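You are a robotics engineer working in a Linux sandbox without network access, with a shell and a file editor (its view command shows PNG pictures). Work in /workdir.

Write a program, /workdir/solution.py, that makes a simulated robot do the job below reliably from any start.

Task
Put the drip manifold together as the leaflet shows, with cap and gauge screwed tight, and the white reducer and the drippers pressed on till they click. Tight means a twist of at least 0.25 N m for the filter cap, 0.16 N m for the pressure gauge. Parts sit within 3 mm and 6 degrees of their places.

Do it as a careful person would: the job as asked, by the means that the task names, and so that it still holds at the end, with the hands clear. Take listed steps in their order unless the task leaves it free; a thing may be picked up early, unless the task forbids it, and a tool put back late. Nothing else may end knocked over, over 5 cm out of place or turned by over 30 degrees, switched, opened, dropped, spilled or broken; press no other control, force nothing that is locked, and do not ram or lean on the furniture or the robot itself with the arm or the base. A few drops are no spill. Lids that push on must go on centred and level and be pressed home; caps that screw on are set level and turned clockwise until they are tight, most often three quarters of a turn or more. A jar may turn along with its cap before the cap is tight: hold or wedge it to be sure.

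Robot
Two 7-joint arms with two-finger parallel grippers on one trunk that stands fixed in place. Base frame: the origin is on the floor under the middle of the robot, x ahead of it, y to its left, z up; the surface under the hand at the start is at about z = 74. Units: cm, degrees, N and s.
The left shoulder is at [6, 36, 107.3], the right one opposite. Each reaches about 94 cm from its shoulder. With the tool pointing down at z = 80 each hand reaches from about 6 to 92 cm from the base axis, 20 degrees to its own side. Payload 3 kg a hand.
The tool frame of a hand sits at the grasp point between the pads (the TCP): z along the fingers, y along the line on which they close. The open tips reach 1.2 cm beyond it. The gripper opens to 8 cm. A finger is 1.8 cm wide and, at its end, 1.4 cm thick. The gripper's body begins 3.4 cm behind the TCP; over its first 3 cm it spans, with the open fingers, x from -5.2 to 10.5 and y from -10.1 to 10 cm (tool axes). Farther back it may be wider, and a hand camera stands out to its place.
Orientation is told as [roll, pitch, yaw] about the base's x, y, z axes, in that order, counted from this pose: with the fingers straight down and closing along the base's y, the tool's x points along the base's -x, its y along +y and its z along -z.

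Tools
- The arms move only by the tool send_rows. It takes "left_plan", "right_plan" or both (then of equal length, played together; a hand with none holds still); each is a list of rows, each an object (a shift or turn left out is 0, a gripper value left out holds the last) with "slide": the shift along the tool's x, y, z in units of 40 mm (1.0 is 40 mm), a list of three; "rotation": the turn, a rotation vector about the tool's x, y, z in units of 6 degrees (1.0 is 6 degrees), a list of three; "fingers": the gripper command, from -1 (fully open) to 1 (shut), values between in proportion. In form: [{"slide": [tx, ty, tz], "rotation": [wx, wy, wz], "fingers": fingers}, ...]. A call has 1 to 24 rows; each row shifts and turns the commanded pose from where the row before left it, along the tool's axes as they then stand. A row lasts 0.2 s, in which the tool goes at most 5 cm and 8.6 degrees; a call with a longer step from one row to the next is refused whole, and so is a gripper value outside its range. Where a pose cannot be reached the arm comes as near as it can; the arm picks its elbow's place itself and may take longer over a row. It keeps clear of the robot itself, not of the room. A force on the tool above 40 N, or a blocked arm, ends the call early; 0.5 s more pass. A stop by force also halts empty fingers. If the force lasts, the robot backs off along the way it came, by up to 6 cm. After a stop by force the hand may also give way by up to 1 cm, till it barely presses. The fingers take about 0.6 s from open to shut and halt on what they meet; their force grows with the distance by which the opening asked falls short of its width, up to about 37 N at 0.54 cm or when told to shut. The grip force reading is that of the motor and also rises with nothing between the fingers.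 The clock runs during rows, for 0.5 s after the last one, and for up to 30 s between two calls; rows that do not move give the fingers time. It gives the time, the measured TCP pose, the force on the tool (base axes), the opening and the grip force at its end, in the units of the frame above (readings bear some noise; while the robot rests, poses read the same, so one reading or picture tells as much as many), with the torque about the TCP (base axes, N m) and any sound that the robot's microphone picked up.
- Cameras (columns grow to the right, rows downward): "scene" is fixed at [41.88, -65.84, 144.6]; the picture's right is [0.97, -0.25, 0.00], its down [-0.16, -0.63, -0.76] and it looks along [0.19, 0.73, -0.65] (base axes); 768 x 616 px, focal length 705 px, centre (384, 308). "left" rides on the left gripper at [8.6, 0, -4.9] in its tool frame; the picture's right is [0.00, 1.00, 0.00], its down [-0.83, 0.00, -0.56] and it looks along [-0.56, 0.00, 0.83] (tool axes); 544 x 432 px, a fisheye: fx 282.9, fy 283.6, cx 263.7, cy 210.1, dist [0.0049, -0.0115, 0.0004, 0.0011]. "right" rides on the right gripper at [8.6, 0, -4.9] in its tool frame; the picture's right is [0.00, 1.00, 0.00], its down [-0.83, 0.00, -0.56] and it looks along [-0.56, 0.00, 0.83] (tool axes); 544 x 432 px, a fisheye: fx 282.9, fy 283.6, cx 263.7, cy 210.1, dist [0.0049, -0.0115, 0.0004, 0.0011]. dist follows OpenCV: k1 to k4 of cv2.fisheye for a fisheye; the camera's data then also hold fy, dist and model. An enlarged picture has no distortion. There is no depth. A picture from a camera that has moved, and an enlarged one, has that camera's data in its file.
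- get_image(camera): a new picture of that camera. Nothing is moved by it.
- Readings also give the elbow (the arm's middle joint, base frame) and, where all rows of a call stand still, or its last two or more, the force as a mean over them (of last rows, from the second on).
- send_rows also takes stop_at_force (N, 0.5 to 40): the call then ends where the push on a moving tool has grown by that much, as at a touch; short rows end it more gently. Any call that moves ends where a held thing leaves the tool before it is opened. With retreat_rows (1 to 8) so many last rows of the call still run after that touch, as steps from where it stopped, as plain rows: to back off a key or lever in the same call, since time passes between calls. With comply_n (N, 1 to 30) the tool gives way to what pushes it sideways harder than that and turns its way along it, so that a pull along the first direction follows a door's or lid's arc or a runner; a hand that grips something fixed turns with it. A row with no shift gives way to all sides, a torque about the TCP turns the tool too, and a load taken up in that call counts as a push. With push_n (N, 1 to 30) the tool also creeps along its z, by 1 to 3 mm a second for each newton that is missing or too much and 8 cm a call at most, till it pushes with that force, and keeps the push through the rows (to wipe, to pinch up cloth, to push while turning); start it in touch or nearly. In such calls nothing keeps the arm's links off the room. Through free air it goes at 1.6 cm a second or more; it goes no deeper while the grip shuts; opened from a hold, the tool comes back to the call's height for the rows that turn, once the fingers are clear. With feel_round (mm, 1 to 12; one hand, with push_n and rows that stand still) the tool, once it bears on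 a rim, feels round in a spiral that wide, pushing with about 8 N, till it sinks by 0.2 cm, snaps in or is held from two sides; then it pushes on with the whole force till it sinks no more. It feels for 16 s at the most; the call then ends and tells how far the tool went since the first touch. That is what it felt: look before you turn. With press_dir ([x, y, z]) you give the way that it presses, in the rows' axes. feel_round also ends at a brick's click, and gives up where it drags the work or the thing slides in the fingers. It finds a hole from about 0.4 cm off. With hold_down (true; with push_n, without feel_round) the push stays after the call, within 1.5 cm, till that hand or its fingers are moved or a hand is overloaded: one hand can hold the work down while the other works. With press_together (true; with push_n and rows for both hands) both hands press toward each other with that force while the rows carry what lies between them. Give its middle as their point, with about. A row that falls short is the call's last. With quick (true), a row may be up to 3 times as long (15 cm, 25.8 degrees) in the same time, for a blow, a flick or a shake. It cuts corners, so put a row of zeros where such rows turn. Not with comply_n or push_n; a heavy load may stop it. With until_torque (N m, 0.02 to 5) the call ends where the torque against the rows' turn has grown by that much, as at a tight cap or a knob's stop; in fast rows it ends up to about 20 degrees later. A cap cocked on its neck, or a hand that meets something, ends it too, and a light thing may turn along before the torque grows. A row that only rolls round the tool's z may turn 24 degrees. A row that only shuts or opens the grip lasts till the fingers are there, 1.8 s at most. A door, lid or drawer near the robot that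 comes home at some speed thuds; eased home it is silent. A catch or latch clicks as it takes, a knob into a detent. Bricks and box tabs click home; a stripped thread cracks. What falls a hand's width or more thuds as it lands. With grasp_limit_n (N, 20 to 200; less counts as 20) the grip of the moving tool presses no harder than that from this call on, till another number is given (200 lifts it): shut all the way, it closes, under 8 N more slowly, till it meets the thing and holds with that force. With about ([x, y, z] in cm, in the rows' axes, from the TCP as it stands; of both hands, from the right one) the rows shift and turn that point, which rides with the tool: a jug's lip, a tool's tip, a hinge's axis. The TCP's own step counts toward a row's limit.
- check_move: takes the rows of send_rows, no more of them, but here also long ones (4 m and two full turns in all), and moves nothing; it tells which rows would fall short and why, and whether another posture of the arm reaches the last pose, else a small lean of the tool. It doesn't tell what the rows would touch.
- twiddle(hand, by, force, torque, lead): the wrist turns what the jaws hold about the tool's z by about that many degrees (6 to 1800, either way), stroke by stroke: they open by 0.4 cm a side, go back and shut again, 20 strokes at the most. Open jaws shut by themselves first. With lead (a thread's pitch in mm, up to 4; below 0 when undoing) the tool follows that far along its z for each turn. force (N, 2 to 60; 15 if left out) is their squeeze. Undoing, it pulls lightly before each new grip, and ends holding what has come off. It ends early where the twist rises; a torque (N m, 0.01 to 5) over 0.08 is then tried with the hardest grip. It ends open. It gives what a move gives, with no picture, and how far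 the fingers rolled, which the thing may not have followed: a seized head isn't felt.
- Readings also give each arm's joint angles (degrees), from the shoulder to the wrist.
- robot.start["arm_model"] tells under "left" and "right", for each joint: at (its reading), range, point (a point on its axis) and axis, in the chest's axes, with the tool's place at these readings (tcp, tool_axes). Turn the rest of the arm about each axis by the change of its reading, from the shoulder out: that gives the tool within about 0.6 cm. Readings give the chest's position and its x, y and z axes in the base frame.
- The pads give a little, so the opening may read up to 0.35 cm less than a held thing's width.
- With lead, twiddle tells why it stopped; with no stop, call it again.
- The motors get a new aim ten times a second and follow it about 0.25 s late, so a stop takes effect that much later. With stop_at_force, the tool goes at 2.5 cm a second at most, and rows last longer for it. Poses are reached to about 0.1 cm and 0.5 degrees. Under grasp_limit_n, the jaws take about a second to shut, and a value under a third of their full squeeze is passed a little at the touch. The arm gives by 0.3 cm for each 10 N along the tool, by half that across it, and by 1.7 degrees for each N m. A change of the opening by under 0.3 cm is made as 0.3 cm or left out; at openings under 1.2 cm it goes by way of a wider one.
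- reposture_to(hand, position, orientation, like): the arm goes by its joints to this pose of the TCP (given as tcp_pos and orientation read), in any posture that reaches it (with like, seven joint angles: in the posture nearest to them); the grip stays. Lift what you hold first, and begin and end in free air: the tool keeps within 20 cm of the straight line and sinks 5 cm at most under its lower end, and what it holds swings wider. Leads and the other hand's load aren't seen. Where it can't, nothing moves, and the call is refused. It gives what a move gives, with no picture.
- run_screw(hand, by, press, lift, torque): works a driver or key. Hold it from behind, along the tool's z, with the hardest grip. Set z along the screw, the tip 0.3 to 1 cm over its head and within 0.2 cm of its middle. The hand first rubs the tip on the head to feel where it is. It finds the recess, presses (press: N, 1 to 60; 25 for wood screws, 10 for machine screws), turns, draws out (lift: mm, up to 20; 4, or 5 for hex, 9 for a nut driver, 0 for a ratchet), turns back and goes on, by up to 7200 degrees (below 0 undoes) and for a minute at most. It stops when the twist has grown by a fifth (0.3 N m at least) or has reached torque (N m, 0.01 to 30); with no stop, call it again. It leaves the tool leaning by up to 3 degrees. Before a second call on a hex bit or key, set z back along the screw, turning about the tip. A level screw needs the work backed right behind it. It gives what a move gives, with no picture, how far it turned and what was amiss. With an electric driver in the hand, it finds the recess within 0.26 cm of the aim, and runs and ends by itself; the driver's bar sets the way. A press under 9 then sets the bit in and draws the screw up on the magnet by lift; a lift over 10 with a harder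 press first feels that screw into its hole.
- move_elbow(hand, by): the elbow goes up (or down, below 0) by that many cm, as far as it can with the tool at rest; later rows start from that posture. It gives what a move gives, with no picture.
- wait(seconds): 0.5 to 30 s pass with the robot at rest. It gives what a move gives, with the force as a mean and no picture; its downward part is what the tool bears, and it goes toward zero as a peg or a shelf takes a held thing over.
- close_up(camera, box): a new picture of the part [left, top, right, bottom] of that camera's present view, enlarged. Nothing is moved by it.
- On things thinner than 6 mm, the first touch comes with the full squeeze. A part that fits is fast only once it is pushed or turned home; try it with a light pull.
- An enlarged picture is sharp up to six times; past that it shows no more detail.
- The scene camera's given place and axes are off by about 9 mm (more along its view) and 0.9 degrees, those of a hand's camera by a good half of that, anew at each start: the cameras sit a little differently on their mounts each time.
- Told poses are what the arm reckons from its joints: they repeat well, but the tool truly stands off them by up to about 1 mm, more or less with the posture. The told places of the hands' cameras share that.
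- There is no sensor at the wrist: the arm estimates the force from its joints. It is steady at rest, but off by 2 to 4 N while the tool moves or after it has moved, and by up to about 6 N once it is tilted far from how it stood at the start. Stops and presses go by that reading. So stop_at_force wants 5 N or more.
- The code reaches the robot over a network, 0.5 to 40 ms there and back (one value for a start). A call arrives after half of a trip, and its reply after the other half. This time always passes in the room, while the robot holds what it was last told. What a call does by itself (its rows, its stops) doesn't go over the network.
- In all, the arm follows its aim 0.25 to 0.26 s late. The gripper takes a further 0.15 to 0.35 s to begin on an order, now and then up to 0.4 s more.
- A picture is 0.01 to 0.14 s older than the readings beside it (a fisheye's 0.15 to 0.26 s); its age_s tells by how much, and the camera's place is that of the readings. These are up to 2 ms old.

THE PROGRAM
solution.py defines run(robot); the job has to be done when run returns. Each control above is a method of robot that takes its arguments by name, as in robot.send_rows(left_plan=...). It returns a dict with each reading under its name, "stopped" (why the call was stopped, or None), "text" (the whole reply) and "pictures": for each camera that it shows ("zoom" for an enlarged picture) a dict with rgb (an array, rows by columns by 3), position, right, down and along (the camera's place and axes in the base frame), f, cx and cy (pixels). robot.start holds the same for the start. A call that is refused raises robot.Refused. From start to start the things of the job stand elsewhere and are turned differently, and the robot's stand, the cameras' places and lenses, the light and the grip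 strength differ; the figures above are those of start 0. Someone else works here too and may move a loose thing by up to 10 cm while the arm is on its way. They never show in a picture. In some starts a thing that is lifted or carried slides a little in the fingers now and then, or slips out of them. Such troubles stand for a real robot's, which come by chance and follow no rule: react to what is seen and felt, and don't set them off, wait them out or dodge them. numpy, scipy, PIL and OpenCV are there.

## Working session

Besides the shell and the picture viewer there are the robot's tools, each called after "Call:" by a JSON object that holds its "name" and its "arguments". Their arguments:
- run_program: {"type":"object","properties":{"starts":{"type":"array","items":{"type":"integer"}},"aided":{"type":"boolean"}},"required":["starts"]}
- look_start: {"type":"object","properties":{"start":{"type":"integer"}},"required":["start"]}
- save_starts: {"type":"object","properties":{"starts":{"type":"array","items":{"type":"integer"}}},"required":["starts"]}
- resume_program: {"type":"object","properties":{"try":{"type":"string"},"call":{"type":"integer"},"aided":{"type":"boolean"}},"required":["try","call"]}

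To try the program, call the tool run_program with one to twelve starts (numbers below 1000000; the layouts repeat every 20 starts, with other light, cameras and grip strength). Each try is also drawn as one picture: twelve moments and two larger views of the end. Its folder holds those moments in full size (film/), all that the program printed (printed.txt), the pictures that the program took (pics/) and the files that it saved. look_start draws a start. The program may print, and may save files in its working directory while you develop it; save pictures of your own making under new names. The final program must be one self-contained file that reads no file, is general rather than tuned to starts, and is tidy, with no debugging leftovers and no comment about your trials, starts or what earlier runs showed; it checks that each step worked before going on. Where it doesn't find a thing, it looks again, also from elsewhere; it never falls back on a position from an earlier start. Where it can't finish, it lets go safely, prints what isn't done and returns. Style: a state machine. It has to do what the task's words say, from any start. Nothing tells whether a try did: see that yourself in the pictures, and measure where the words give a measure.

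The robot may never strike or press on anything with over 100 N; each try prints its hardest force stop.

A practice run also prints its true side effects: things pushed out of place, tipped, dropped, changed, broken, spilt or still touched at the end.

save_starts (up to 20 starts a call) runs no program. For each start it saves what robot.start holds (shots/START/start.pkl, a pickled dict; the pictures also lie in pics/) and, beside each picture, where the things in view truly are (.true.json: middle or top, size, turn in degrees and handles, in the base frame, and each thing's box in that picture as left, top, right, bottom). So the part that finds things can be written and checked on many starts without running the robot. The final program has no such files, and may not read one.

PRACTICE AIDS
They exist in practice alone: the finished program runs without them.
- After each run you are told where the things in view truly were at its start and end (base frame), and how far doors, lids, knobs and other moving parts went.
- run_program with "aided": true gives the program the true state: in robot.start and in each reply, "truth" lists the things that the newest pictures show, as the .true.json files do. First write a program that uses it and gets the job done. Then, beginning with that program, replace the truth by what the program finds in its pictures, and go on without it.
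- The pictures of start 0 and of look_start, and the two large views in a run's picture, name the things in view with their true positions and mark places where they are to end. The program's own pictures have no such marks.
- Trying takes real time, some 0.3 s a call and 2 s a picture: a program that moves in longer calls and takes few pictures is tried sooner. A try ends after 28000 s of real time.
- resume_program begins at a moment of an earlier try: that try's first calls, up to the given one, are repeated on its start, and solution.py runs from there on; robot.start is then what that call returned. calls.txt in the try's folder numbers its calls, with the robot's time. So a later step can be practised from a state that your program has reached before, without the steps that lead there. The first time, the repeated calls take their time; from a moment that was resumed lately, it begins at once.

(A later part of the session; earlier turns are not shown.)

```bash
cd /workdir && ls && cat exp/q8.py && wc -l src/*.py final_041.py && diff -r src src_041
```

```text
around.py
build.py
dev.py
ed1.py
ed2.py
ed3.py
ed4.py
ed5.py
ed6.py
endv.py
exp
final_041.py
fromrun.py
lg.sh
m_a.txt
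m_b.txt
mk.py
mkq.py
mock.py
mont.py
pics
reg.py
regcmp.py
runs
shots
show.py
solution.py
src
src_024
src_026
src_029
src_035
src_037b
src_041
src_old
start0
sub.py
t1.py
t10.py
t11.py
t12.py
t13.py
t14.py
t15.py
t16.py
t17.py
t18.py
t19.py
t2.py
t20.py
t21.py
t22.py
t23.py
t24.py
t25.py
t3.py
t30.py
t31.py
t32.py
t33.py
t34.py
t35.py
t36.py
t4.py
t40.py
t41.py
t42.py
t42b.py
t43.py
t44.py
t45.py
t46.py
t47.py
t48.py
t49.py
t5.py
t50.py
t5b.py
t6.py
t7.py
t8.py
t9.py
tm.py
v
def drive(job,state,done,limit=12):
    while state is not State.DONE and not done(state):
        try:
            log('==',state.name,job.step.kind.name if job.steps else '')
            state=getattr(job,state.name.lower())()
        except job.troubles as trouble:
            log("PRINT trouble in %s: %s"%(state.name,trouble)); job.progress.setbacks+=1; state=State.RECOVER
        if job.progress.setbacks>limit: return None
    return state
class Spy:
    def __init__(s,robot): s.robot=robot; s.seen=[]
    def __getattr__(s,name):
        a=getattr(s.robot,name)
        if name not in ('get_image',): return a
        def call(**k):
            r=a(**k); t=r.get('truth') or []
            s.seen+=[x for x in (t.get('things',[]) if isinstance(t,dict) else t)]; return r
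        return call
def experiment(robot):
    robot = Spy(robot); job = Job(robot)
    rig, bench = job.rig, job.bench
    seed = int(robot.start['pictures']['scene']['rgb'].sum()) % 100000; rng = np.random.default_rng(seed)
    job.steps = STEPS[2:] + STEPS[:2]; job.early_grasp = lambda part: None
    def holding(state): return state in (State.SET_DOWN, State.HAND_OVER, State.BRING) and job.hand.load and job.hand.load.kind is job.step.kind
    def truths():
        T = {(t['name'], tuple(t['centre'])): t for t in robot.seen if 'dripper' in t['name'] or 'reducer' in t['name']}
        known = [p.frame.p for p in bench.fitted + [p for p in bench.loose if p.kind is not job.step.kind]]
        return [(bench.manifold.local(t['centre']), t) for t in T.values() if min(np.linalg.norm(np.array(t['centre']) - p) for p in known) > 0.8]
    def drop():
        hand = job.hand; kind = hand.load.kind; solids = job.obstacles(hand)
        for _ in range(2000):
            spot = bench.manifold((rng.uniform(-5, 5), rng.uniform(-7, 23) if rng.random() < 0.6 else rng.uniform(-6, 6), 0))
            axes = aim(hand.bearing(spot) - 45 * hand.side + rng.uniform(-100, 100), rng.uniform(-25, 25))
            way = turn(EZ, rng.uniform(0, 360)) @ EX * rng.choice([0.01, 2.0, 4.0])
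            poses = None
            for z in np.arange(8, 22.0):
                pose = Frame(spot + z * EZ, axes); ends = [pose.moved(-way), pose, pose.moved(way)]
                if all(hand_room(e, 6.0, solids, hand.load_skin()) > 2.0 for e in ends): poses = ends; break
            if poses and all(hand.reaches(e, 2) for e in poses) and plan_route(hand, poses[0], hand.width, solids): break
        try: job.travel(hand, poses[0])
        except Trouble as t: log('PRINT on the way', t)
        hand.load = None
        rig.send({hand: hand.through([poses[2]], 2.0) + [poses[2]] * 3}, width=hand.width + 2); rig.wait(1.5)
        bench.fallen.add(kind); bench.astray = True; job.progress = Progress(); robot.seen.clear()
        t0 = LAST['time']; n0 = len(SHOTS)
        state = drive(job, State.RECOVER, lambda s: s is State.CHOOSE, 5)
        T = truths(); found = [(round(float(p.support), 2), bench.manifold.local(p.frame.p), round(float(p.frame.axis[2]), 2)) for p in bench.of_kind(kind)]
        pickle.dump((kind.name, n0, len(SHOTS), [t for _, t in T], [(p.kind.name, p.frame.p, p.frame.R) for p in bench.fitted], [(p.kind.name, p.frame.p, p.frame.R) for p in bench.loose],
                     [(k.name, f.p, f.R) for k, f in bench.slabs.items()], (bench.manifold.p, bench.manifold.R)), open('drop%03d.pkl' % n0, 'wb'))
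        state = state and drive(job, state, holding, 3.9)
        print('DROP', n0, kind.name[:3], 'OK' if state else 'LOST', '%.0fs sb%.1f' % (LAST['time'] - t0, job.progress.setbacks), 'true', [p for p, _ in T], 'found', found)
        if not state:
            try: job.withdraw()
            except job.troubles: pass
        return state, T
    state = drive(job, State.SURVEY, lambda s: job.step.kind is REDUCER and holding(s))
    for _ in range(3 if seed % 3 == 0 else 0):
        if state: state, T = drop()
    if not state:
        job.steps.pop(0); bench.needed[REDUCER] = 0; job.progress = Progress(); state = State.CHOOSE
        bench.fitted += bench.of_kind(REDUCER); bench.loose = [p for p in bench.loose if p.kind is not REDUCER]
    left = 2 + (5, 3, 5, 3)[seed % 4]
    state = drive(job, state, lambda s: len(job.steps) <= left)
    while state and LAST['time'] < 1500 and len(job.steps) > 2:
        kind = job.step.kind
        state = drive(job, State.CHOOSE, holding)
        twins = bench.of_kind(kind); bench.fitted += twins; bench.loose = [p for p in bench.loose if p not in twins]
        while state and LAST['time'] < 1500: state, T = drop()
        if not state:
            bench.fitted += bench.of_kind(kind); bench.loose = [p for p in bench.loose if p.kind is not kind]; bench.needed[kind] = 0
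            job.steps = [s for s in job.steps if s.kind is not kind]; job.progress = Progress(); state = State.CHOOSE
    job.finish()
def run(robot):
    try: experiment(robot)
    except Exception: print(traceback.format_exc()[-100:]); log(traceback.format_exc())
   168 src/10_geom.py
   176 src/20_view.py
   283 src/30_rig.py
    89 src/40_manifold.py
   360 src/50_things.py
   354 src/60_plan.py
   619 src/70_job.py
  2028 final_041.py
  4077 total
diff -r src/50_things.py src_041/50_things.py
5c5
< LEDGES = (0.85, 2.0, 4.3, 5.9, 8.58, 10.74)
---
> LEDGES = (0.85, 2.0, 4.3, 5.9)
```

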